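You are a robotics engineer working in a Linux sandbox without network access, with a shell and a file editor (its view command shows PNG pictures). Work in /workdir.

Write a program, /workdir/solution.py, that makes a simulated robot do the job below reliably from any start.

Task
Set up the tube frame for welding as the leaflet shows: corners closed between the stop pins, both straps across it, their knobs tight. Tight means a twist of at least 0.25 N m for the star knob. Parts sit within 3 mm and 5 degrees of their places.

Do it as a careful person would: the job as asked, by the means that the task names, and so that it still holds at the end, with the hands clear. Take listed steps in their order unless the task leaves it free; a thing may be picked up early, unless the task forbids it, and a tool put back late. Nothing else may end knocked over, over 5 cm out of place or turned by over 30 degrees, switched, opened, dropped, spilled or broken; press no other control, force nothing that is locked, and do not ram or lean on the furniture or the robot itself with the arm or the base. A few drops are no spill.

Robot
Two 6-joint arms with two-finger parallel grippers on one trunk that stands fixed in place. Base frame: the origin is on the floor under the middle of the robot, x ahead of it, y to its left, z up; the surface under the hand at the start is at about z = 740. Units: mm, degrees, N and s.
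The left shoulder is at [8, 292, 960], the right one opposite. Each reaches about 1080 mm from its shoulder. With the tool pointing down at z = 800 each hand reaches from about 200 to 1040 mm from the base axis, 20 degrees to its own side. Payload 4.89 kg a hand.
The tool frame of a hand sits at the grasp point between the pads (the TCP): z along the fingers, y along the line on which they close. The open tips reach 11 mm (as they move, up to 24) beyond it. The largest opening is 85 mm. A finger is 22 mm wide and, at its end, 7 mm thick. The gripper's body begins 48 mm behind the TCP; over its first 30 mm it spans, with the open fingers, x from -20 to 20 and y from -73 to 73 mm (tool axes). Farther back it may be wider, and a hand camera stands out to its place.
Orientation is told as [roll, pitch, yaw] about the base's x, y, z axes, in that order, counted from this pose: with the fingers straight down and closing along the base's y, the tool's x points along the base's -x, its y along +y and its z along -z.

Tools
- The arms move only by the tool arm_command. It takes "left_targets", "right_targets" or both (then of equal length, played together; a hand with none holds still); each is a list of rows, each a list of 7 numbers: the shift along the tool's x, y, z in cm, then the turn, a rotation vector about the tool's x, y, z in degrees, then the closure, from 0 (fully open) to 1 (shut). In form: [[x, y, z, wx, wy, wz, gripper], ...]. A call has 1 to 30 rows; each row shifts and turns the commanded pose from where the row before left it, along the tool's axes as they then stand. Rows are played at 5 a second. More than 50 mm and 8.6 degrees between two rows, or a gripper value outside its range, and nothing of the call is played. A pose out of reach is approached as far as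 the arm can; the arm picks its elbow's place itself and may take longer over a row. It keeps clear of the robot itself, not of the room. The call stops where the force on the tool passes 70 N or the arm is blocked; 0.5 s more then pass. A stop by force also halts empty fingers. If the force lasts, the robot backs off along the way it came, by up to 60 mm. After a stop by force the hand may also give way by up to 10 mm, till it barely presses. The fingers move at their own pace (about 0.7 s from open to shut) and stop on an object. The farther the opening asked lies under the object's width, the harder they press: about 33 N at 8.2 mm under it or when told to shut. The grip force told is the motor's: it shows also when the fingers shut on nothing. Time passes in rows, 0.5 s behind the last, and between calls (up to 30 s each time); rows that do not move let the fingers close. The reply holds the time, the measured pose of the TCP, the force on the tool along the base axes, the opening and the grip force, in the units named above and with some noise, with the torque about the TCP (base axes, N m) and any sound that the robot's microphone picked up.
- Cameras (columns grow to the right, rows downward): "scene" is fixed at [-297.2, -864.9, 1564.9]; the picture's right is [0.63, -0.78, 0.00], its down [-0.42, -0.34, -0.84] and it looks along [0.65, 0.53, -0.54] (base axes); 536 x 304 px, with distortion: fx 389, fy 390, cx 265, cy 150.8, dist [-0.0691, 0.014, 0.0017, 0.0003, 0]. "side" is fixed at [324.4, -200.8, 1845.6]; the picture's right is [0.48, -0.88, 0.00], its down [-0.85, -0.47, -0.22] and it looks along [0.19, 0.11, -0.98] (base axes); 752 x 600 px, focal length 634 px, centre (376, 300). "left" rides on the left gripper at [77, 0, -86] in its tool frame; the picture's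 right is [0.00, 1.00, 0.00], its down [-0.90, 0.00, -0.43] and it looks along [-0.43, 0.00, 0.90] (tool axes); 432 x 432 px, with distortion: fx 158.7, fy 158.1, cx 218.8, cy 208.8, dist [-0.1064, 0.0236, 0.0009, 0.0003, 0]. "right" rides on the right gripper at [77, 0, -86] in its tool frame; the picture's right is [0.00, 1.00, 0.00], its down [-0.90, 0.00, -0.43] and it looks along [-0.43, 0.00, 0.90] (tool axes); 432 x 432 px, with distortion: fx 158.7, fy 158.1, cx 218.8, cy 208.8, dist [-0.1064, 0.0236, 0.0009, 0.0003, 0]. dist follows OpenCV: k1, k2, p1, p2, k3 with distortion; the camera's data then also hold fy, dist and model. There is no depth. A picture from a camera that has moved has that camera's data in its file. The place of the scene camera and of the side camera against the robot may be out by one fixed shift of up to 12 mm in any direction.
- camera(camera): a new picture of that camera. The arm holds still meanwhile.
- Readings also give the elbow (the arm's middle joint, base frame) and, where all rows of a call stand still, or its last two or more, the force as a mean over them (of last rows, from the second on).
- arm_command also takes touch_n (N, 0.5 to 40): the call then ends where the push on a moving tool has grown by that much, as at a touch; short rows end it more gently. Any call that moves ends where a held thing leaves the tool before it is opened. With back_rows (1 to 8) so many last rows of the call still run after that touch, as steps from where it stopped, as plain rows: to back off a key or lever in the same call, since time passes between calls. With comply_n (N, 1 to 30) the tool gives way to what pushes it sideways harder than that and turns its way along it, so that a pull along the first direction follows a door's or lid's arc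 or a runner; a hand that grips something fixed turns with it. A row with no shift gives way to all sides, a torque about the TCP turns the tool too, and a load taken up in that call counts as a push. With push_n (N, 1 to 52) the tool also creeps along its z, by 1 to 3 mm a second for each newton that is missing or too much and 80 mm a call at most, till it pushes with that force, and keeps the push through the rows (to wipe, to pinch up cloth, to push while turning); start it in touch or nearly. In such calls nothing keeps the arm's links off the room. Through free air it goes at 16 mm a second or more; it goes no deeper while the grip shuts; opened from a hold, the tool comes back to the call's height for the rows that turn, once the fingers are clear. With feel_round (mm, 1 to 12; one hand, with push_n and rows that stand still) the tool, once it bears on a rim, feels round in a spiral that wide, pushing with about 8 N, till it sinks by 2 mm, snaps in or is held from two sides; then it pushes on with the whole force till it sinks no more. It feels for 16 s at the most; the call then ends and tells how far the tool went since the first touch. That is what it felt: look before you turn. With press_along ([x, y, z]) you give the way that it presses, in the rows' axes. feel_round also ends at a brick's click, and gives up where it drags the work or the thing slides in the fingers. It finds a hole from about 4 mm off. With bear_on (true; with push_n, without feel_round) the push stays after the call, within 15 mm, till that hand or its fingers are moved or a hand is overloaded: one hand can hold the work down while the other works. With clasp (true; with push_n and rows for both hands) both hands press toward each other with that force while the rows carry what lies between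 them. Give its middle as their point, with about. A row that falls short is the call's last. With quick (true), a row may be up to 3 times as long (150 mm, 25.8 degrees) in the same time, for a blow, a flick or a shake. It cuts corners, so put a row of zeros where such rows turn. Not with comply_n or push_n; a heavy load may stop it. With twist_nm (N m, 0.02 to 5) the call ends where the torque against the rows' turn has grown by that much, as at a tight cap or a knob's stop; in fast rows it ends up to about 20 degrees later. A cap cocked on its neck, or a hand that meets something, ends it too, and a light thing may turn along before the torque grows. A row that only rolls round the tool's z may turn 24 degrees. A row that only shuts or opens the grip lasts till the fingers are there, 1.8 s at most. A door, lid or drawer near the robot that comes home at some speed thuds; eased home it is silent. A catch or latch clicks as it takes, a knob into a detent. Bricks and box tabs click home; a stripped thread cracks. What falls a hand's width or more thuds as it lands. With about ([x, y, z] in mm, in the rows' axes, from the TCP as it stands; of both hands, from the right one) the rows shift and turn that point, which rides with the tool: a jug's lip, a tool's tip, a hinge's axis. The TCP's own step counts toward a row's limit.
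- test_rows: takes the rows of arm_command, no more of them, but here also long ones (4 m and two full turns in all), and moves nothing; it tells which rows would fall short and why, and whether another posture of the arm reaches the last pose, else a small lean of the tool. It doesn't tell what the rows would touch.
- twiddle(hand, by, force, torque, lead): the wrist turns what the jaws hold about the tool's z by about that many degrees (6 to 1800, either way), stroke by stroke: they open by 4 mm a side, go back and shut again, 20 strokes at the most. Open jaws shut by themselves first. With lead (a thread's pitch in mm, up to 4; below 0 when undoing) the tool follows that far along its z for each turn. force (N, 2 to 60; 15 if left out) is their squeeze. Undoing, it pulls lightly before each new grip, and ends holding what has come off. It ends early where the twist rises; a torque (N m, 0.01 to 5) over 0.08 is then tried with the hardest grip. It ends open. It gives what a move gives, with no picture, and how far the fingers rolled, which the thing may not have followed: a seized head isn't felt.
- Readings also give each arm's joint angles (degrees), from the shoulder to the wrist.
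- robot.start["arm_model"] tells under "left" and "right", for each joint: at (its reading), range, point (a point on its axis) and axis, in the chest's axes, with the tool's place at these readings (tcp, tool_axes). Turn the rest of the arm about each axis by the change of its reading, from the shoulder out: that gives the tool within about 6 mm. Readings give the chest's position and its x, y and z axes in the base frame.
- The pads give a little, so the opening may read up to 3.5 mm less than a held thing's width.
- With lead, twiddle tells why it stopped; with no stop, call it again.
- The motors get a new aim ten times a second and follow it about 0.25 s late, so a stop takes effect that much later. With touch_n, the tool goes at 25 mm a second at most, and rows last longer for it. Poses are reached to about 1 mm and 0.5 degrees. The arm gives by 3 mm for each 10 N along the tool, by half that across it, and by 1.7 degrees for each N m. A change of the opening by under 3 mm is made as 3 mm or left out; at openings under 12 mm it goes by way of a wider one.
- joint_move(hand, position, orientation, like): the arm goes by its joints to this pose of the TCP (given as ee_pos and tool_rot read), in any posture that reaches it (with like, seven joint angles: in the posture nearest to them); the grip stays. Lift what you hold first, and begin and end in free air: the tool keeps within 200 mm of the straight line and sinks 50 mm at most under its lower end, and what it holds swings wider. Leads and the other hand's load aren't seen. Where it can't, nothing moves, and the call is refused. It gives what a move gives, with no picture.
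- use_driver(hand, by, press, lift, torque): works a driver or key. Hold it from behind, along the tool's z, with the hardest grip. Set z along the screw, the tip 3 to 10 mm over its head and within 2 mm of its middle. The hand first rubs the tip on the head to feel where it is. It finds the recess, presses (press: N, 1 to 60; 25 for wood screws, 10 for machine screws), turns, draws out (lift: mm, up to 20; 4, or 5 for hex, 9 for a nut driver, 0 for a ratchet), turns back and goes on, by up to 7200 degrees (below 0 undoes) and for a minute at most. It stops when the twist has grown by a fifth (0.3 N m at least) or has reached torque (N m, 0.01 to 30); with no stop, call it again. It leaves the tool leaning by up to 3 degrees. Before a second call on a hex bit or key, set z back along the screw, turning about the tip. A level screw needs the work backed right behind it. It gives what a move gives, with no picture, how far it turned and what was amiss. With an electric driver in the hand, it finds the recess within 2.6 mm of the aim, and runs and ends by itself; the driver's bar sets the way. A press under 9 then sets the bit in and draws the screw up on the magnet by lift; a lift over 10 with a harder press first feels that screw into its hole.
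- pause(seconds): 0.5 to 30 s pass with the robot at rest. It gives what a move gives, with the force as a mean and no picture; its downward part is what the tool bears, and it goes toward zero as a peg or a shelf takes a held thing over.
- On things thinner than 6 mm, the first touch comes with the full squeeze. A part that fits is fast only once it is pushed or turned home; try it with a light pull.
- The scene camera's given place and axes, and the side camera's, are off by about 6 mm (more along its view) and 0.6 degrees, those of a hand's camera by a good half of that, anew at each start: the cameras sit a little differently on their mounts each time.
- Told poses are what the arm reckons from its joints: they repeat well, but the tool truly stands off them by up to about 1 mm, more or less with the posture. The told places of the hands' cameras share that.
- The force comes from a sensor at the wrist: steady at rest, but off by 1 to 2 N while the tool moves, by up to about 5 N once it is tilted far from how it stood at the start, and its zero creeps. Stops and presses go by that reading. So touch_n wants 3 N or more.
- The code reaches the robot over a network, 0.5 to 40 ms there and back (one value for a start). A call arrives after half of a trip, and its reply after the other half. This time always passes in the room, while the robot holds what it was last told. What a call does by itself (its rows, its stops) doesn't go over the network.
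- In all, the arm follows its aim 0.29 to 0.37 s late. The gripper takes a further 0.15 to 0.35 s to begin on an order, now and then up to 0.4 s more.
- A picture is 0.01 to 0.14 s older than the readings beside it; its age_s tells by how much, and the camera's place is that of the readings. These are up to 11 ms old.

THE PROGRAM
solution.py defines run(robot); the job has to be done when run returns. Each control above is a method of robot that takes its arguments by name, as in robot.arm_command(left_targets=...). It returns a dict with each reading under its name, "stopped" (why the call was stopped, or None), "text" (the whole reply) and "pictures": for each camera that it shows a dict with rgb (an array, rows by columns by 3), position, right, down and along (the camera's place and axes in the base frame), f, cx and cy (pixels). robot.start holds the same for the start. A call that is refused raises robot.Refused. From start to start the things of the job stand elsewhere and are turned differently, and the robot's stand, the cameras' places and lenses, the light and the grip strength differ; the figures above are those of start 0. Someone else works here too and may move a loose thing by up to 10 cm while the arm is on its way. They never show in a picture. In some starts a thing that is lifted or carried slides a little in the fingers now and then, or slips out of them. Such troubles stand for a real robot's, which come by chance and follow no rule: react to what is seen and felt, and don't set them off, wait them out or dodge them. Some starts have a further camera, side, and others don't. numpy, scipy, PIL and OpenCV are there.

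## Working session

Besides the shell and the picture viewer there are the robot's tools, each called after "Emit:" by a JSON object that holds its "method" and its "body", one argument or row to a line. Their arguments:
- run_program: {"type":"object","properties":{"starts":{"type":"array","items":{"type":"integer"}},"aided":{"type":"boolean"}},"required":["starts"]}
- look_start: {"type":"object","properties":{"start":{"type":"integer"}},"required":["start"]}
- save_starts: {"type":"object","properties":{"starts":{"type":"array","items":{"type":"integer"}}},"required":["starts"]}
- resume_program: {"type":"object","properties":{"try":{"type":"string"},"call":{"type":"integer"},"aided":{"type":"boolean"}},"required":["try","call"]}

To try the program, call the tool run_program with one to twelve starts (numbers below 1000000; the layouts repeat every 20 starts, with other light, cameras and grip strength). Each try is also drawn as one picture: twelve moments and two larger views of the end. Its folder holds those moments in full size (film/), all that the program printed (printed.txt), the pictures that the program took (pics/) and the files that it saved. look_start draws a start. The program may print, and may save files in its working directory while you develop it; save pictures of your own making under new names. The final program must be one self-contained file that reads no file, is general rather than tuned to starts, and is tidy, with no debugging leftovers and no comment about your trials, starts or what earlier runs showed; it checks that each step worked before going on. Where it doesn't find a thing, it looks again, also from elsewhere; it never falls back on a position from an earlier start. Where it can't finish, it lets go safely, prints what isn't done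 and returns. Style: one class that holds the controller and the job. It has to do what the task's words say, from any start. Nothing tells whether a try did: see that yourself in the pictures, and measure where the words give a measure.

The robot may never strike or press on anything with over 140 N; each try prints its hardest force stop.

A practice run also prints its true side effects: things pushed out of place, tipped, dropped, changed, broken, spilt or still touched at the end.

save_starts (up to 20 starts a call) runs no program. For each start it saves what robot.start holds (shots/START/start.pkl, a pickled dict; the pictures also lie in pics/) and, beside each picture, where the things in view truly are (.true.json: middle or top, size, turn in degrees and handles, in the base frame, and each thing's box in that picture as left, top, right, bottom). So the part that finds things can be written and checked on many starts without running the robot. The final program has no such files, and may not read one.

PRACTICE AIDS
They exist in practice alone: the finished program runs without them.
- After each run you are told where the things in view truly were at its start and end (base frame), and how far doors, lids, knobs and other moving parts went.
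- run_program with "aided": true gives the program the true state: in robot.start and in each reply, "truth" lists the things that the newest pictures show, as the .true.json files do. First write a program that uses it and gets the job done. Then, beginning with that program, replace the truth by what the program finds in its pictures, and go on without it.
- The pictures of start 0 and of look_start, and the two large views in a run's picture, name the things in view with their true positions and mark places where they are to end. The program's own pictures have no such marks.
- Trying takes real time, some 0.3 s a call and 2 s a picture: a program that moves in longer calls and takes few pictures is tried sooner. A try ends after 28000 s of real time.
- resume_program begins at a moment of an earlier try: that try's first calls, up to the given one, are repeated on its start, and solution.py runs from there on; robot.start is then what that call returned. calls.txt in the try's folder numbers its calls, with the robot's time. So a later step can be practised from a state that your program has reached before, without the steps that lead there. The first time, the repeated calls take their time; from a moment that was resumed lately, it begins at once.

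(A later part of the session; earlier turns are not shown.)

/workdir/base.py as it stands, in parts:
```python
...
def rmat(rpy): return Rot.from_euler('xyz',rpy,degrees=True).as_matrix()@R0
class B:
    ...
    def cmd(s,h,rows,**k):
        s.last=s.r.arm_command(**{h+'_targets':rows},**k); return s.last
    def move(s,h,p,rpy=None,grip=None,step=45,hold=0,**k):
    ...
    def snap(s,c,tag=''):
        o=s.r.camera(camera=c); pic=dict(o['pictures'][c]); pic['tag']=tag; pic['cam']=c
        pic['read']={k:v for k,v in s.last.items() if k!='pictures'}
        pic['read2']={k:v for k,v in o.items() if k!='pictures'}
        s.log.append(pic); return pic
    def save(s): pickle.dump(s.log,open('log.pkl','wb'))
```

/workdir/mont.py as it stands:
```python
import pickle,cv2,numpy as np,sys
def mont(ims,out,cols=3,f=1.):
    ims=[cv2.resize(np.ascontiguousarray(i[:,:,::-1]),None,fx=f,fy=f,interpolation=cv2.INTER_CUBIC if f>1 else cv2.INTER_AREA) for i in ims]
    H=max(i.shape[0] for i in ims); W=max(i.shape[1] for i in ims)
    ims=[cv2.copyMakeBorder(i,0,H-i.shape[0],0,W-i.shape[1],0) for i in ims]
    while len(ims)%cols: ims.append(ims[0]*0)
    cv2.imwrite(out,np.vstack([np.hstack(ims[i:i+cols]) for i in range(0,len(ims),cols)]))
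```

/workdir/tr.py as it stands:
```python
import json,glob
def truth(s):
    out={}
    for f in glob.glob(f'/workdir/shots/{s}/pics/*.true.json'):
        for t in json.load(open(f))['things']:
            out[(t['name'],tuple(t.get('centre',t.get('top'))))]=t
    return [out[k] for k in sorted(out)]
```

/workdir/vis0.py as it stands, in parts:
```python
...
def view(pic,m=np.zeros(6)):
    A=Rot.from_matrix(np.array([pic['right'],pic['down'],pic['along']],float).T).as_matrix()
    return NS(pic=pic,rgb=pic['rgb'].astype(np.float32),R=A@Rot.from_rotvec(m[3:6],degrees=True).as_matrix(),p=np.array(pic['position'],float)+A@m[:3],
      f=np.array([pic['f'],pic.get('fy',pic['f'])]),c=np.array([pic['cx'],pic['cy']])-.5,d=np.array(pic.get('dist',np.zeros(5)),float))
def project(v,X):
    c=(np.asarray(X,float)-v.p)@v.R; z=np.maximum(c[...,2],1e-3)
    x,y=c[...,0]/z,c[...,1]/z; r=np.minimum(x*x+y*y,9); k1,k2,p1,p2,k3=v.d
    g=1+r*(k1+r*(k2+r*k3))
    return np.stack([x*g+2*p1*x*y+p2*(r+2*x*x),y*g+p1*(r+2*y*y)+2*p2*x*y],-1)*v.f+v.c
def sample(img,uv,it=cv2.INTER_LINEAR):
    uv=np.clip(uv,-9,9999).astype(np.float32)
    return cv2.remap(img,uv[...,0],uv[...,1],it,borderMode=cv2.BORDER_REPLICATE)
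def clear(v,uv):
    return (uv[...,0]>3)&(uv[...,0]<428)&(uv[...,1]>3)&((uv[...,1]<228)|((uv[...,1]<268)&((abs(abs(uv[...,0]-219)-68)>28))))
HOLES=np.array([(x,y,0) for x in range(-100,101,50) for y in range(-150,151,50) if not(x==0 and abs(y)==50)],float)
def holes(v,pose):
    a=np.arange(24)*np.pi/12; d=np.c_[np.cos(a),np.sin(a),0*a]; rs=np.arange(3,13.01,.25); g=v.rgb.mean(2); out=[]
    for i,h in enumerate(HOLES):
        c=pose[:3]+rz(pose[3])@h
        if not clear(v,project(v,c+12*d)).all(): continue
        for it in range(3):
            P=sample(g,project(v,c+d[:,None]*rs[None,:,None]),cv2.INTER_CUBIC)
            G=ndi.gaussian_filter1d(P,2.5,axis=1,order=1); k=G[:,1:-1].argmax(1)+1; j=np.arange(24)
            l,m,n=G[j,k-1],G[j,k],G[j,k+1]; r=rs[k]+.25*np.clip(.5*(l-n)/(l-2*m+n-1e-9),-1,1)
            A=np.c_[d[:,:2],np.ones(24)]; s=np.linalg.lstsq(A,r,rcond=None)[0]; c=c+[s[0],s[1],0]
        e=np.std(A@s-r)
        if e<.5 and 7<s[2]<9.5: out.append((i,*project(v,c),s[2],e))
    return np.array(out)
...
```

View /workdir/v/a.png

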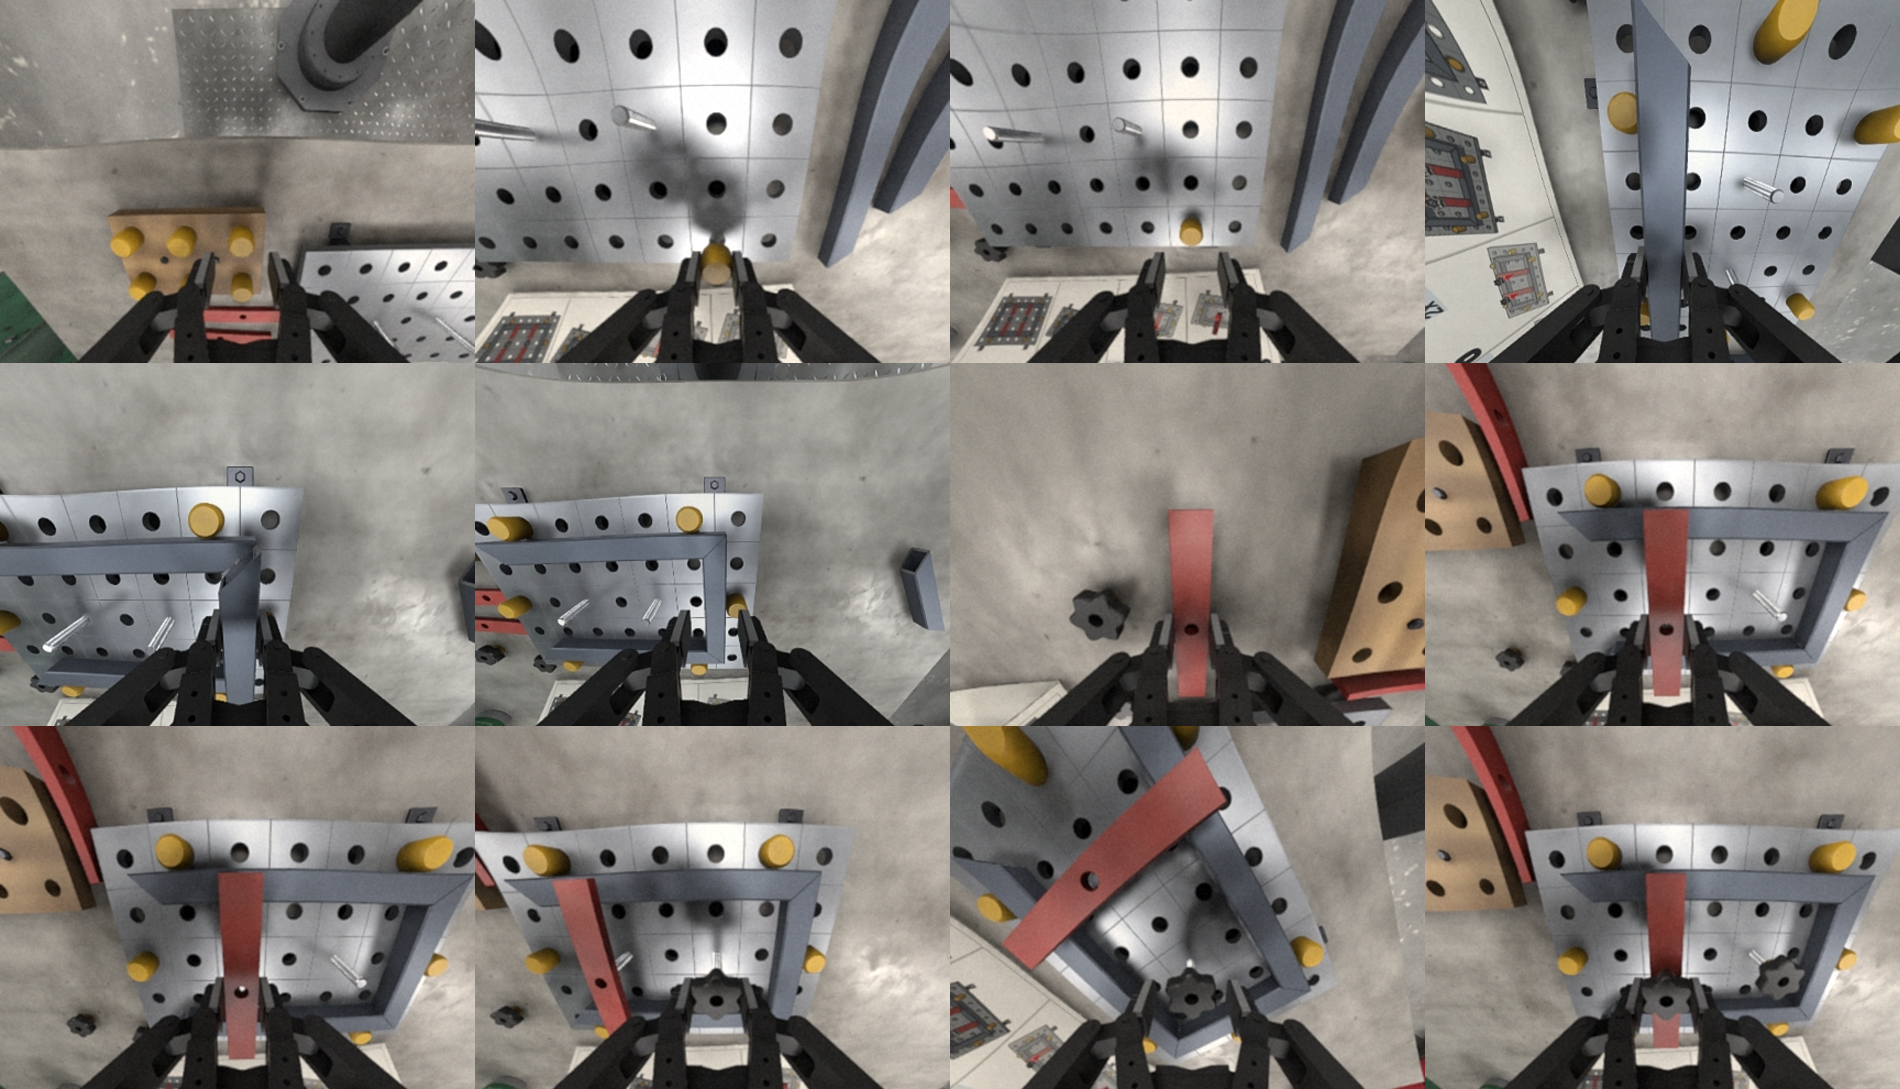

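```bash
cd /workdir; cat base.py > solution.py; cat >> solution.py <<'E'
def wrap(a,p=360): return (a+p/2)%p-p/2
def G(w): return 1-w/85
def run(robot):
    b=B(robot); h='right'; b.grip[h]=1.
    def tr():
        print([(t['name'][:4],t['centre'],t['yaw'],t['tilt'],t['foot_top_z']) for t in robot.camera(camera=h)['truth'] if t['name'][:4] in('star','clam') and abs(t['centre'][1]+190)<20])
    def grip(h,w):
        b.grip[h]=G(w); o=b.cmd(h,[[0,0,0,0,0,0,b.grip[h]]]); print('grip',w,o[h+'_opening'],o[h+'_finger_force'],o[h+'_ee_pos'],o[h+'_contact_force'],o[h+'_wrist_torque'],o['stopped'])
    def show(o): print({k.replace('right_',''):v for k,v in o.items() if k not in('truth','text','pictures') and not k.startswith('left') and not k.startswith('chest') and 'joint' not in k and 'elbow' not in k})
    for i in range(15):
        o=b.cmd(h,[[0,0,.2,0,0,0,1]]); print(o[h+'_ee_pos'],o[h+'_contact_force'],o[h+'_wrist_torque'],o['stopped'],o.get('sound'))
        if o[h+'_contact_force'][2]>20: break
    tr()
    grip(h,38); b.move(h,[615,-190,880],[0,0,0]); tr()
    x,y=735,-443; st=-2
    b.move(h,[x,y,880],[0,0,st],grip=G(50)); b.move(h,[x,y,810],[0,0,st])
    b.move(h,[x,y,768],[0,0,st],touch_n=8); grip(h,0)
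    b.move(h,[x,y,880],[0,0,st],step=20)
    b.move(h,[615,-190,880],[0,0,0]); b.move(h,[615,-190,853],[0,0,0])
    b.move(h,[615,-190,830],[0,0,0],touch_n=5,step=1); tr()
    show(b.cmd(h,[[0,0,0,0,0,0,1]]*5,push_n=8)); tr()
    for i in range(8):
        o=b.last=robot.twiddle(hand=h,by=450,force=20,torque=.45,lead=1.25); show(o); tr()
        if o['stopped']: break
    b.grip[h]=1; grip(h,0)
    for i in range(8):
        o=b.cmd(h,[[0,0,0,0,0,1,1],[0,0,0,0,0,0,1],[0,0,0,0,0,0,1]]); print(o[h+'_tool_rot'],o[h+'_contact_force'],o[h+'_wrist_torque'],o[h+'_opening'],o['stopped'],o.get('sound'))
        if abs(o[h+'_wrist_torque'][2])>.55: break
    tr()
    b.save()
E
```

```text
(no output)
```

Emit:
{"method": "resume_program", "body": {
  "try": "005_start5",
  "call": 179,
  "aided": true
}}

```text
start 5: the program ran to its end; ended at 487 s after 50 calls; force stops 0; side effects: wf knob1 is still touched; picture: runs/006_start5/film.png
truly, at the start (base frame, mm): stop pin middle [475.0, -382.0, 766.0], turned -90.0 degrees; stop pin middle [475.0, -440.0, 766.0], turned -90.0 degrees; stop pin middle [475.0, -498.0, 766.0], turned -90.0 degrees; stop pin middle [535.0, -382.0, 766.0], turned -90.0 degrees; stop pin middle [535.0, -440.0, 766.0], turned -90.0 degrees; stop pin middle [535.0, -498.0, 766.0], turned -90.0 degrees; long mitered tube middle [622.0, 101.0, 752.0], turned -1.0 degrees; short mitered tube middle [530.0, 245.0, 752.0], turned 175.0 degrees; long mitered tube middle [555.0, 161.0, 752.0], turned -4.0 degrees; short mitered tube middle [588.0, 356.0, 752.0], turned -145.0 degrees; clamp strap middle [618.0, -381.0, 745.0], turned -92.0 degrees; clamp strap middle [673.0, -418.0, 745.0], turned -96.0 degrees; star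 knob middle [756.0, -340.0, 751.0], turned -93.0 degrees; star knob middle [735.0, -443.0, 751.0], turned 118.0 degrees; leaflet middle [904.0, -144.0, 873.0], turned -87.0 degrees
truly, at the end (base frame, mm): stop pin middle [715.0, -40.0, 776.0], turned -90.0 degrees; stop pin middle [615.0, 10.0, 776.0], turned -90.0 degrees; stop pin middle [515.0, -40.0, 776.0], turned -90.0 degrees; stop pin middle [715.0, -240.0, 776.0], turned -90.0 degrees; stop pin middle [515.0, -240.0, 776.0], turned -90.0 degrees; stop pin middle [615.0, -290.0, 776.0], turned -98.0 degrees; long mitered tube middle [689.0, -141.0, 784.0], turned 90.0 degrees; short mitered tube middle [616.0, -15.0, 784.0], turned -180.0 degrees; long mitered tube middle [541.0, -140.0, 784.0], turned -90.0 degrees; short mitered tube middle [622.0, 313.0, 752.0], turned -142.0 degrees; clamp strap middle [449.0, -339.0, 753.0], turned -174.0 degrees; clamp strap middle [615.0, -190.0, 802.0], turned 175.0 degrees; star knob middle [756.0, -340.0, 751.0], turned -93.0 degrees; star knob middle [615.0, -190.0, 818.0], turned 108.0 degrees; leaflet middle [904.0, -144.0, 873.0], turned -87.0 degrees
 -190.0, 826.0], 30.0, 0, [814.0, 837.0])]
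{'stopped': None, 'time_s': 356.4, 'ee_pos': [614.6, -190.1, 842.3], 'tool_rot': [0.9, -0.8, 0.8], 'contact_force': [-0.2, 0.0, -0.2], 'mean force': [-0.22, -0.11, -0.06], 'wrist_torque': [-0.01, -0.02, -0.02], 'opening': 55.4, 'finger_force': 0.1, 'fingers rolled': 450.0, 'strokes': 4}
[('clam', [615.0, -190.0, 805.0], 179.0, 0, [799.0, 810.0]), ('star', [615.0, -190.0, 824.0], -59.0, 0, [812.0, 835.0])]
{'stopped': None, 'time_s': 390.1, 'ee_pos': [614.3, -190.2, 841.6], 'tool_rot': [1.2, 0.7, -88.3], 'contact_force': [-0.4, 0.3, 0.0], 'mean force': [-0.21, 0.25, 0.23], 'wrist_torque': [-0.05, -0.06, -0.01], 'opening': 55.4, 'finger_force': 0.1, 'fingers rolled': 450.0, 'strokes': 4}
[('clam', [615.0, -190.0, 805.0], 179.0, 0, [799.0, 810.0]), ('star', [615.0, -190.0, 822.0], -149.0, 0, [810.0, 833.0])]
{'stopped': None, 'time_s': 433.7, 'ee_pos': [614.6, -190.1, 840.4], 'tool_rot': [1.4, -1.4, 2.0], 'contact_force': [-0.2, -0.2, 0.5], 'mean force': [-0.03, -0.04, 0.24], 'wrist_torque': [0.01, -0.01, -0.02], 'opening': 55.4, 'finger_force': 0.1, 'fingers rolled': 450.0, 'strokes': 4}
[('clam', [615.0, -190.0, 803.0], 177.0, 0, [798.0, 809.0]), ('star', [615.0, -190.0, 820.0], 121.0, 0, [808.0, 831.0])]
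{'stopped': 'the twist at the wrist rose to the torque asked for', 'time_s': 475.4, 'ee_pos': [614.2, -189.9, 840.0], 'tool_rot': [-0.5, -1.9, 49.5], 'contact_force': [-0.4, -0.3, 0.6], 'mean force': [-0.2, -0.25, 0.47], 'wrist_torque': [0.03, -0.06, -0.02], 'opening': 55.4, 'finger_force': 0.1, 'fingers rolled': 365.0, 'strokes': 5}
[('clam', [615.0, -190.0, 802.0], 175.0, 0, [797.0, 807.0]), ('star', [615.0, -190.0, 818.0], 109.0, 0, [807.0, 830.0])]
grip 0 36.7 25.9 [614.2, -189.9, 840.0] [-1.9, 0.0, 1.6] [-0.29, -0.3, 0.01] None
[-0.4, -1.9, 49.3] [-1.2, -0.4, 2.2] [-0.11, 0.14, 0.34] 36.7 None None
[-0.4, -1.9, 48.7] [-0.5, -0.3, 0.6] [-0.09, -0.16, 0.53] 37.1 None None
[-0.4, -1.9, 47.7] [0.3, 0.6, 0.0] [-0.38, -0.36, 0.41] 37.1 None None
[-0.2, -1.9, 46.8] [-0.2, -0.2, -0.1] [-0.48, -0.3, 0.46] 37.4 None None
[-0.5, -2.0, 45.7] [0.6, -0.8, 0.2] [0.34, 0.14, 0.5] 37.4 None None
[-0.5, -2.0, 44.5] [-0.2, -1.0, 0.9] [0.0, -0.04, 0.47] 37.4 None None
[-0.4, -1.9, 43.7] [0.0, -0.8, -0.3] [-0.11, -0.1, 0.42] 37.8 None None
[-0.4, -1.9, 42.8] [-0.1, -0.4, 0.5] [0.19, -0.01, 0.61] 37.8 None None
[('clam', [615.0, -190.0, 802.0], 175.0, 0, [797.0, 807.0]), ('star', [615.0, -190.0, 818.0], 108.0, 0, [807.0, 830.0])]
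```

```bash
cd /workdir; grep -v "^move" runs/006*/printed.txt | head -36
```

```text
[614.9, -189.9, 846.0] [-0.3, 0.0, -2.0] [0.0, -0.06, 0.0] None None
[615.1, -190.0, 844.1] [-0.5, 0.5, -3.1] [-0.07, -0.06, -0.01] None None
[615.1, -190.1, 843.0] [0.1, 0.0, 0.6] [0.01, 0.02, -0.01] None None
[615.0, -189.9, 842.5] [-1.1, 0.0, 3.9] [0.0, -0.06, -0.01] None None
[615.1, -189.7, 841.8] [-1.7, -0.1, 6.3] [-0.01, -0.03, -0.01] None None
[615.5, -189.8, 840.8] [-2.2, -0.1, 9.9] [-0.04, 0.04, -0.01] None None
[615.5, -189.8, 839.6] [-2.7, -0.5, 12.1] [0.02, 0.03, -0.01] None None
[615.2, -189.8, 838.2] [-1.6, 1.0, 12.0] [0.02, -0.01, 0.0] None None
[615.2, -189.7, 836.1] [-2.6, -0.8, 11.4] [0.06, 0.06, 0.0] None None
[615.1, -189.6, 833.6] [-2.9, -0.4, 11.6] [-0.04, 0.02, -0.01] None None
[615.2, -189.7, 832.2] [-3.4, -0.6, 11.6] [-0.02, 0.0, -0.01] None None
[615.1, -189.7, 830.0] [-2.2, 0.4, 12.1] [0.07, 0.0, -0.01] None None
[615.2, -189.7, 828.3] [-3.7, -1.0, 11.6] [0.04, 0.02, 0.0] None None
[615.1, -189.9, 826.5] [-2.1, 0.7, 11.7] [0.03, -0.01, 0.01] None None
[615.2, -189.5, 824.3] [-3.2, -0.2, 11.6] [-0.05, 0.03, -0.01] None None
[('clam', [615.0, -190.0, 805.0], 179.0, 0, [799.0, 810.0])]
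grip 38 37.8 0.1 [615.2, -189.5, 824.3] [-0.2, 0.0, 1.1] [0.01, -0.05, -0.01] None
[('clam', [615.0, -190.0, 805.0], 179.0, 0, [799.0, 810.0])]
grip 0 36.7 25.4 [735.0, -442.8, 767.3] [-0.1, -0.2, 0.7] [0.01, -0.03, 0.0] None
[('clam', [615.0, -190.0, 805.0], 179.0, 0, [799.0, 810.0]), ('star', [615.0, -190.0, 827.0], 120.0, 0, [816.0, 839.0])]
{'stopped': None, 'time_s': 282.8, 'ee_pos': [614.5, -189.8, 843.5], 'tool_rot': [0.0, 0.4, 0.0], 'contact_force': [-4.0, 1.2, 8.1], 'mean force': [-3.36, 0.82, 6.75], 'wrist_torque': [0.03, 0.05, -0.02], 'opening': 36.7, 'finger_force': 25.9}
[('clam', [615.0, -190.0, 805.0], 179.0, 0, [799.0, 810.0]), ('star', [615.0, -190.0, 827.0], 120.0, 0, [816.0, 839.0])]
{'stopped': None, 'time_s': 314.9, 'ee_pos': [614.4, -190.1, 843.0], 'tool_rot': [0.4, 0.1, -89.4], 'contact_force': [0.3, -0.2, 0.6], 'mean force': [-0.01, -0.03, -0.05], 'wrist_torque': [0.01, 0.04, -0.03], 'opening': 55.0, 'finger_force': 0.0, 'fingers rolled': 450.0, 'strokes': 4}
[('clam', [615.0, -190.0, 805.0], 179.0, 0, [799.0, 810.0]), ('star', [615.0, -190.0, 826.0], 30.0, 0, [814.0, 837.0])]
{'stopped': None, 'time_s': 356.4, 'ee_pos': [614.6, -190.1, 842.3], 'tool_rot': [0.9, -0.8, 0.8], 'contact_force': [-0.2, 0.0, -0.2], 'mean force': [-0.22, -0.11, -0.06], 'wrist_torque': [-0.01, -0.02, -0.02], 'opening': 55.4, 'finger_force': 0.1, 'fingers rolled': 450.0, 'strokes': 4}
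[('clam', [615.0, -190.0, 805.0], 179.0, 0, [799.0, 810.0]), ('star', [615.0, -190.0, 824.0], -59.0, 0, [812.0, 835.0])]
{'stopped': None, 'time_s': 390.1, 'ee_pos': [614.3, -190.2, 841.6], 'tool_rot': [1.2, 0.7, -88.3], 'contact_force': [-0.4, 0.3, 0.0], 'mean force': [-0.21, 0.25, 0.23], 'wrist_torque': [-0.05, -0.06, -0.01], 'opening': 55.4, 'finger_force': 0.1, 'fingers rolled': 450.0, 'strokes': 4}
[('clam', [615.0, -190.0, 805.0], 179.0, 0, [799.0, 810.0]), ('star', [615.0, -190.0, 822.0], -149.0, 0, [810.0, 833.0])]
{'stopped': None, 'time_s': 433.7, 'ee_pos': [614.6, -190.1, 840.4], 'tool_rot': [1.4, -1.4, 2.0], 'contact_force': [-0.2, -0.2, 0.5], 'mean force': [-0.03, -0.04, 0.24], 'wrist_torque': [0.01, -0.01, -0.02], 'opening': 55.4, 'finger_force': 0.1, 'fingers rolled': 450.0, 'strokes': 4}
[('clam', [615.0, -190.0, 803.0], 177.0, 0, [798.0, 809.0]), ('star', [615.0, -190.0, 820.0], 121.0, 0, [808.0, 831.0])]
{'stopped': 'the twist at the wrist rose to the torque asked for', 'time_s': 475.4, 'ee_pos': [614.2, -189.9, 840.0], 'tool_rot': [-0.5, -1.9, 49.5], 'contact_force': [-0.4, -0.3, 0.6], 'mean force': [-0.2, -0.25, 0.47], 'wrist_torque': [0.03, -0.06, -0.02], 'opening': 55.4, 'finger_force': 0.1, 'fingers rolled': 365.0, 'strokes': 5}
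[('clam', [615.0, -190.0, 802.0], 175.0, 0, [797.0, 807.0]), ('star', [615.0, -190.0, 818.0], 109.0, 0, [807.0, 830.0])]
grip 0 36.7 25.9 [614.2, -189.9, 840.0] [-1.9, 0.0, 1.6] [-0.29, -0.3, 0.01] None
[-0.4, -1.9, 49.3] [-1.2, -0.4, 2.2] [-0.11, 0.14, 0.34] 36.7 None None
[-0.4, -1.9, 48.7] [-0.5, -0.3, 0.6] [-0.09, -0.16, 0.53] 37.1 None None
[-0.4, -1.9, 47.7] [0.3, 0.6, 0.0] [-0.38, -0.36, 0.41] 37.1 None None
```

```bash
cd /workdir; cat > t3.py <<'E'
from vis0 import *
from tr import truth
from mont import mont
ims=[]
for s in range(20):
    r=pickle.load(open(f'shots/{s}/start.pkl','rb')); T=truth(s)
    b=np.mean([t['centre'] for t in T if t['name']=='stop pin'],0); c=b+(110,300,0); c[2]=772
    for h in ('left','right'):
        v=view(r['pictures'][h]); L=np.log(cv2.GaussianBlur(v.rgb,(0,0),.6)+4)
        def col(P):
            uv=project(v,np.array(P,float)); m=clear(v,uv)
            return np.median(sample(L,uv[None])[0][m],0) if m.any() else np.full(3,np.nan)
        tab=col([(c[0]-x,c[1]+y,740) for x in (170,190) for y in range(-200,400,10)])
        def f(P): d=col(P)-tab; return '%5.2f %5.2f %5.2f'%(d[1],d[0]-d[1],d[2]-d[1])
        top=lambda n:[(*t['centre'][:2],t['foot_top_z'][1]) for t in T if n in t['name']]
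        if s%2==0:
          if h=='left': print(s,'tab',np.exp(tab).round(),'tube',f(top('tube')),'plate',f(c+HOLES+(14,14,0)),end=' | ')
          else: print('pin',f(top('pin')),'wood',f([(b[0],b[1]+y,762) for y in (-60,0,60)]),'strap',f(np.array(top('strap'))+(0,30,0)),'knob',f(np.array(top('knob'))+(0,9,0)))
        if s in(1,4,12,18):
            d=L-tab; ims+= [v.pic['rgb'][:280],np.clip(128+np.stack([(d[...,0]-d[...,1])*200,-(d[...,2]-d[...,1])*100,(d[...,2]-d[...,0])*400],-1),0,255).astype(np.uint8)[:280]]
mont(ims,'v/a.png',4)
E
python3 t3.py; sed 's/g=v.rgb.mean(2)/g=((v.rgb\/255)**2.2).mean(2)/' vis0.py > vis1.py; sed 's/vis0/vis1/' t1.py | python3 | grep -v "^  " | sed -n '4,5p;10,11p' | sed 's/np.float64//g'
```

```text
0 tab [160. 155. 146.] tube -0.32 -0.08  0.13 plate -0.11 -0.05  0.06 | pin -0.22  0.19 -0.71 wood -0.68  0.17 -0.19 strap -0.55  0.50 -0.00 knob -0.73  0.00  0.02
2 tab [188. 179. 161.] tube -0.32 -0.08  0.13 plate -0.01 -0.04  0.06 | pin -0.13  0.17 -0.68 wood -0.41  0.17 -0.25 strap -0.54  0.50 -0.02 knob -0.55 -0.01  0.02
4 tab [176. 171. 160.] tube -0.38 -0.08  0.12 plate -0.12 -0.05  0.06 | pin -0.16  0.18 -0.76 wood -0.46  0.19 -0.24 strap -0.74  0.60 -0.01 knob -0.69 -0.00  0.02
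6 tab [178. 174. 170.] tube -0.46 -0.08  0.12 plate -0.16 -0.04  0.06 | pin -0.06  0.16 -0.59 wood -0.53  0.18 -0.22 strap -0.44  0.52 -0.00 knob -0.59 -0.01  0.03
8 tab [160. 154. 145.] tube -0.28 -0.08  0.13 plate -0.19 -0.04  0.07 | pin -0.06  0.16 -0.62 wood -0.44  0.17 -0.22 strap -0.50  0.54 -0.01 knob   nan   nan   nan
10 tab [192. 187. 176.] tube -0.02 -0.07  0.12 plate  0.12 -0.04  0.07 | pin  0.03  0.15 -0.52 wood -0.24  0.14 -0.18 strap -0.17  0.38  0.01 knob -0.28 -0.01  0.03
12 tab [175. 164. 146.] tube -0.30 -0.08  0.12 plate -0.01 -0.05  0.07 | pin -0.04  0.17 -0.67 wood -0.40  0.17 -0.21 strap -0.30  0.40 -0.01 knob -0.51 -0.01  0.03
14 tab [174. 169. 161.] tube -0.37 -0.08  0.14 plate -0.26 -0.04  0.07 | pin -0.26  0.20 -0.72 wood -0.66  0.17 -0.24 strap -0.66  0.57 -0.01 knob -0.63 -0.01  0.04
16 tab [172. 167. 162.] tube -0.17 -0.07  0.13 plate  0.42 -0.04  0.05 | pin -0.08  0.16 -0.59 wood -0.38  0.16 -0.22 strap -0.46  0.45  0.00 knob -0.42 -0.02  0.04
18 tab [162. 156. 148.] tube -0.16 -0.07  0.14 plate  0.09 -0.05  0.07 | pin  0.11  0.17 -0.64 wood -0.17  0.16 -0.21 strap -0.29  0.45 -0.00 knob -0.53 -0.02  0.04
right [28, 29, 23, 25, 16, 26, 25, 28, 25] [ 614.52 -140.3   772.55    0.1     0.3    -2.64  -10.56    0.19    0.03    0.5 ] 0.1189859057844399
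[(0.06), (0.14), (0.09), (0.09), (0.05), (0.14), (0.11), (0.11), (0.07)] [(7.97), (8.02), (8.01), (7.99), (8.02), (7.98), (8.01), (8.0), (8.02)]
left [29, 29, 23, 25, 16, 25, 25, 29, 26] [ 614.63 -140.36  771.34   -0.01    1.15    1.04   -1.9    -0.1     0.3     0.27] 0.11651181543300387
[(0.05), (0.06), (0.08), (0.06), (0.07), (0.1), (0.07), (0.08), (0.06)] [(8.06), (8.07), (8.06), (8.08), (8.06), (8.06), (8.06), (8.06), (8.06)]
```

View /workdir/v/a.png

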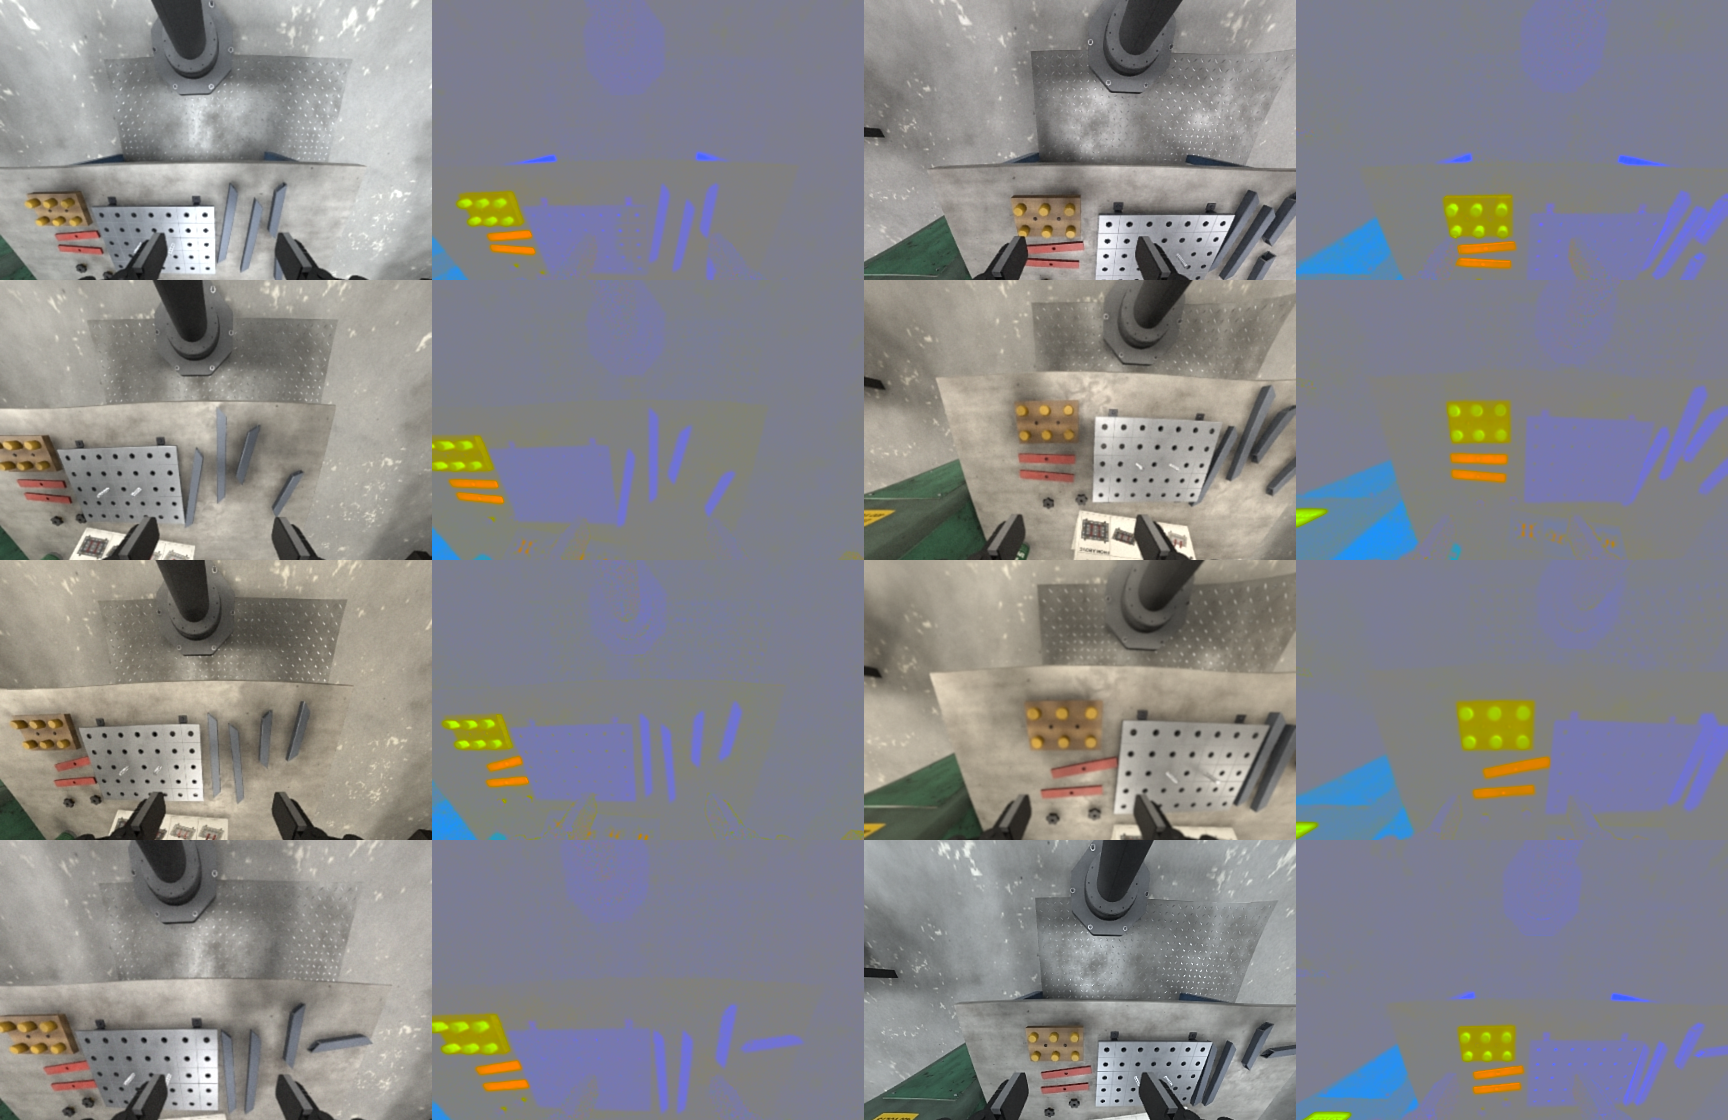

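```bash
cd /workdir; cat base.py > solution.py; cat >> solution.py <<'E'
def wrap(a,p=360): return (a+p/2)%p-p/2
def G(w): return 1-w/85
def run(robot):
    b=B(robot); h='right'
    def tr(n):
        T=[t for t in robot.camera(camera='scene')['truth'] if n in t['name']]
        print([(t['centre'],t['yaw'],t['tilt'],t['foot_top_z']) for t in T]); return T
    def show(o): print({k.replace('right_',''):v for k,v in o.items() if k not in('truth','text','pictures') and not k.startswith('left') and not k.startswith('chest') and 'joint' not in k and 'elbow' not in k})
    def grip(h,w):
        b.grip[h]=G(w); o=b.cmd(h,[[0,0,0,0,0,0,b.grip[h]]]); show(o)
    T=robot.start['truth']
    P=[t for t in T if t['name']=='stop pin']
    c=np.mean([t['centre'] for t in P],0)+(110,300,0); c[2]=772
    b.move('right',[550,-500,1020],[0,0,0])
    for h in ('left','right'):
        for d,rpy in [((20,0,140),(0,0,0)),((0,30,110),(0,0,75)),((0,-30,110),(0,0,-75)),((-20,0,110),(0,28,0)),((20,0,110),(28,0,0)),((20,0,110),(-28,0,0))]:
            b.move(h,c+d,list(rpy),hold=1); b.snap(h,'cal')
        if h=='left': b.move('left',[550,450,1020],[0,0,0])
    b.move('right',[560,-50,900],[0,0,90])
    b.move('left',[560,30,990],[0,-50,-90])
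    for w in (85,36): grip('right',w); b.snap('left','gripper')
    b.move('right',[560,-50,900],[0,0,0]); b.snap('left','gripper')
    b.move('left',[550,450,1020],[0,0,0])
    print(robot.test_rows(right_targets=[[-40,40,0,0,0,0,0]]))
    print(robot.test_rows(right_targets=[[0,0,0,0,0,100,0],[0,0,0,0,0,100,0]]))
    print(robot.test_rows(right_targets=[[0,0,1,0,0,0,0]]))
    for i,(t,d) in enumerate(zip(P,[(100,100,52),(20,-120,52),(-60,30,52),(-70,-70,80)])):
        x,y,_=t['centre']; print('--- pin')
        b.move(h,[x,y,860],[0,0,0],grip=G(42))
        b.move(h,[x,y,792],[0,0,0],touch_n=8); grip(h,0)
        b.move(h,[x,y,860],[0,0,0],step=10)
        q=c+d
        b.move(h,[q[0],q[1],860],[0,0,0]); b.move(h,q,[0,0,0])
        if i==0:
            b.move(h,[q[0]+1.5,q[1],817],[0,0,0])
            for k in range(14):
                o=b.cmd(h,[[0,0,.2,0,0,0,1]]); print(o[h+'_ee_pos'],o[h+'_contact_force'],o['stopped'],o.get('sound'))
                if o[h+'_contact_force'][2]>35: break
            tr('pin')
            for k in range(9):
                o=b.cmd(h,[[0,0,-.3,0,0,0,1]]); print(o[h+'_ee_pos'],o[h+'_contact_force'],o['stopped'],o.get('sound'))
            b.move(h,[q[0]+3,q[1]+1.5,822],[0,0,0])
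            show(b.move(h,[q[0]+3,q[1]+1.5,800],[0,0,0],touch_n=6,step=2))
            show(b.cmd(h,[[0,0,0,0,0,0,1]]*3,push_n=20,feel_round=5))
            tr('pin')
        grip(h,60); b.move(h,[q[0],q[1],880],[0,0,0]); robot.pause(seconds=3); t=tr('pin')[i]
        if t['tilt']>45:
            b.move(h,np.array(t['centre'])+(70,0,45),[0,-25,0]); b.snap(h,'pin lying'); b.move(h,np.array(t['centre'])+(0,0,100),[0,0,0])
    for i,t in enumerate([t for t in T if 'knob' in t['name']]):
        x,y,_=t['centre']; st=wrap(t['yaw']+90,60)-90
        b.move(h,[x,y,880],[0,0,st],grip=G(50)); b.move(h,[x,y,810],[0,30,st])
        b.move(h,np.array([x,y,751])-rmat([0,30,st])[:,2]*18,[0,30,st],touch_n=8); grip(h,0)
        b.move(h,[x,y,880],[0,30,st],step=20)
        q=c+(-175,-60+120*i,30)
        b.move(h,q+(0,0,70),[0,-30-12*i,0]); b.move(h,q,[0,-30-12*i,0]); grip(h,70); robot.pause(seconds=3); t=tr('knob')[i]
        for yaw in (0,90,-90):
            b.move(h,np.array(t['centre'])+(0,0,110),[0,-25,yaw])
            b.move(h,np.array(t['centre'])+Rot.from_euler('z',yaw,degrees=True).apply((70,0,58 if yaw==0 else 30)),[0,-25,yaw]); b.snap(h,'knob lying'); b.move(h,np.array(t['centre'])+(0,0,110),[0,0,yaw])
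    b.save()
E
```

```text
(no output)
```

Emit:
{"method": "run_program", "body": {
  "starts": [0],
  "aided": true
}}

```text
start 0: the program ran to its end; ended at 240 s after 157 calls; force stops 0; side effects: none; picture: runs/007_start0/film.png
truly, at the start (base frame, mm): stop pin middle [525.0, -382.0, 766.0], turned -90.0 degrees; stop pin middle [525.0, -440.0, 766.0], turned -90.0 degrees; stop pin middle [525.0, -498.0, 766.0], turned -90.0 degrees; stop pin middle [585.0, -382.0, 766.0], turned -90.0 degrees; stop pin middle [585.0, -440.0, 766.0], turned -90.0 degrees; stop pin middle [585.0, -498.0, 766.0], turned -90.0 degrees; long mitered tube middle [684.0, 94.0, 752.0], turned 0.0 degrees; short mitered tube middle [660.0, 196.0, 752.0], turned 176.0 degrees; long mitered tube middle [702.0, 139.0, 752.0], turned 0.0 degrees; short mitered tube middle [674.0, 272.0, 752.0], turned 168.0 degrees; clamp strap middle [669.0, -450.0, 745.0], turned -96.0 degrees; clamp strap middle [726.0, -490.0, 745.0], turned -92.0 degrees; star knob middle [746.0, -346.0, 751.0], turned -96.0 degrees; star knob middle [816.0, -487.0, 751.0], turned -93.0 degrees
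truly, at the end (base frame, mm): stop pin middle [771.0, -33.0, 784.0], turned -88.0 degrees; stop pin middle [684.0, -261.0, 792.0], turned -89.0 degrees; stop pin middle [606.0, -110.0, 792.0], turned -91.0 degrees; stop pin middle [598.0, -251.0, 785.0], turned -180.0 degrees; stop pin middle [585.0, -440.0, 766.0], turned -90.0 degrees; stop pin middle [585.0, -498.0, 766.0], turned -90.0 degrees; long mitered tube middle [684.0, 94.0, 752.0], turned 0.0 degrees; short mitered tube middle [660.0, 196.0, 752.0], turned 176.0 degrees; long mitered tube middle [702.0, 139.0, 752.0], turned 0.0 degrees; short mitered tube middle [674.0, 272.0, 752.0], turned 168.0 degrees; clamp strap middle [669.0, -450.0, 745.0], turned -96.0 degrees; clamp strap middle [726.0, -490.0, 745.0], turned -92.0 degrees; star knob middle [517.0, -199.0, 751.0], turned 0.0 degrees; star knob middle [828.0, -434.0, 751.0], turned -92.0 degrees; anti spatter tin middle [1020.0, -590.0, 815.0], turned -90.0 degrees; leaflet middle [947.0, -192.0, 873.0], turned -94.0 degrees
.8 0.0 None t 214.1
{'stopped': None, 'time_s': 215.5, 'ee_pos': [518.4, -197.2, 857.0], 'tool_rot': [13.9, -16.3, -167.9], 'contact_force': [1.5, -0.7, -1.1], 'mean force': [1.49, -0.76, -1.05], 'wrist_torque': [0.06, 0.24, -0.07], 'opening': 0.0, 'finger_force': 24.2}
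move right [ 816. -487.  880.] [0, 30, -93.0] -> [520.1, -197.2, 857.1] [14.4, -16.0, -168.0] F [1.3, -0.6, -1.1] T [0.05, 0.23, -0.07] op 0.0 24.5 None t 216.3
move right [490. -80. 872.] [0, -42, 0] -> [519.4, -195.6, 857.0] [14.4, -16.0, -167.5] F [1.5, -0.6, -0.8] T [0.06, 0.24, -0.07] op 0.0 24.0 None t 217.2
move right [490. -80. 802.] [0, -42, 0] -> [519.2, -193.6, 857.1] [15.1, -16.3, -167.2] F [2.0, -0.7, -0.4] T [0.11, 0.28, -0.11] op 0.0 24.5 None t 218.0
{'stopped': None, 'time_s': 219.6, 'ee_pos': [519.0, -193.7, 857.0], 'tool_rot': [15.1, -16.3, -167.2], 'contact_force': [2.0, -0.8, -0.8], 'mean force': [2.08, -0.83, -0.68], 'wrist_torque': [0.09, 0.3, -0.12], 'opening': 70.0, 'finger_force': 0.0}
[([517.0, -199.0, 751.0], 0.0, 0, [740.0, 763.0]), ([816.0, -487.0, 751.0], -93.0, 0, [740.0, 763.0])]
move right [ 816. -487.  861.] [0, -25, 0] -> [518.9, -193.4, 857.0] [15.5, -16.1, -166.9] F [1.8, -0.8, -1.0] T [0.07, 0.28, -0.11] op 70.0 0.1 None t 224.0
move right [ 886. -487.  809.] [0, -25, 0] -> [520.2, -193.8, 857.0] [15.4, -16.1, -166.9] F [1.5, -0.6, -1.3] T [0.03, 0.25, -0.08] op 70.0 0.0 None t 224.8
move right [ 816. -487.  861.] [0, 0, 0] -> [520.9, -193.1, 857.1] [16.0, -16.3, -166.6] F [1.7, -0.8, -0.9] T [0.09, 0.28, -0.1] op 70.0 0.1 None t 225.7
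move right [ 816. -487.  861.] [0, -25, 90] -> [815.0, -488.9, 860.6] [0.1, -25.0, 89.9] F [-2.0, 1.4, -1.6] T [-0.12, -0.27, -0.1] op 70.0 0.2 None t 229.2
move right [ 816. -417.  781.] [0, -25, 90] -> [816.2, -416.2, 780.4] [0.0, -25.0, 90.0] F [-1.5, 1.0, -1.1] T [-0.08, -0.22, -0.07] op 70.0 0.1 None t 230.4
move right [ 816. -487.  861.] [0, 0, 90] -> [815.5, -487.0, 861.6] [0.0, -0.2, 89.9] F [0.1, -0.4, -0.5] T [0.06, 0.05, 0.0] op 70.0 0.1 None t 231.8
move right [ 816. -487.  861.] [0, -25, -90] -> [815.1, -487.6, 860.6] [-0.1, -25.3, -90.0] F [1.4, -1.3, 0.3] T [0.19, 0.21, -0.1] op 70.0 0.0 None t 237.1
move right [ 816. -557.  781.] [0, -25, -90] -> [816.2, -556.7, 781.7] [0.2, -24.9, -90.1] F [1.6, -1.7, 0.0] T [0.24, 0.24, -0.08] op 70.0 0.0 None t 238.3
move right [ 816. -487.  861.] [0, 0, -90] -> [815.8, -487.1, 860.4] [0.1, -0.1, -89.9] F [0.5, -0.9, -1.0] T [0.13, 0.08, 0.01] op 70.0 0.1 None t 239.8
```

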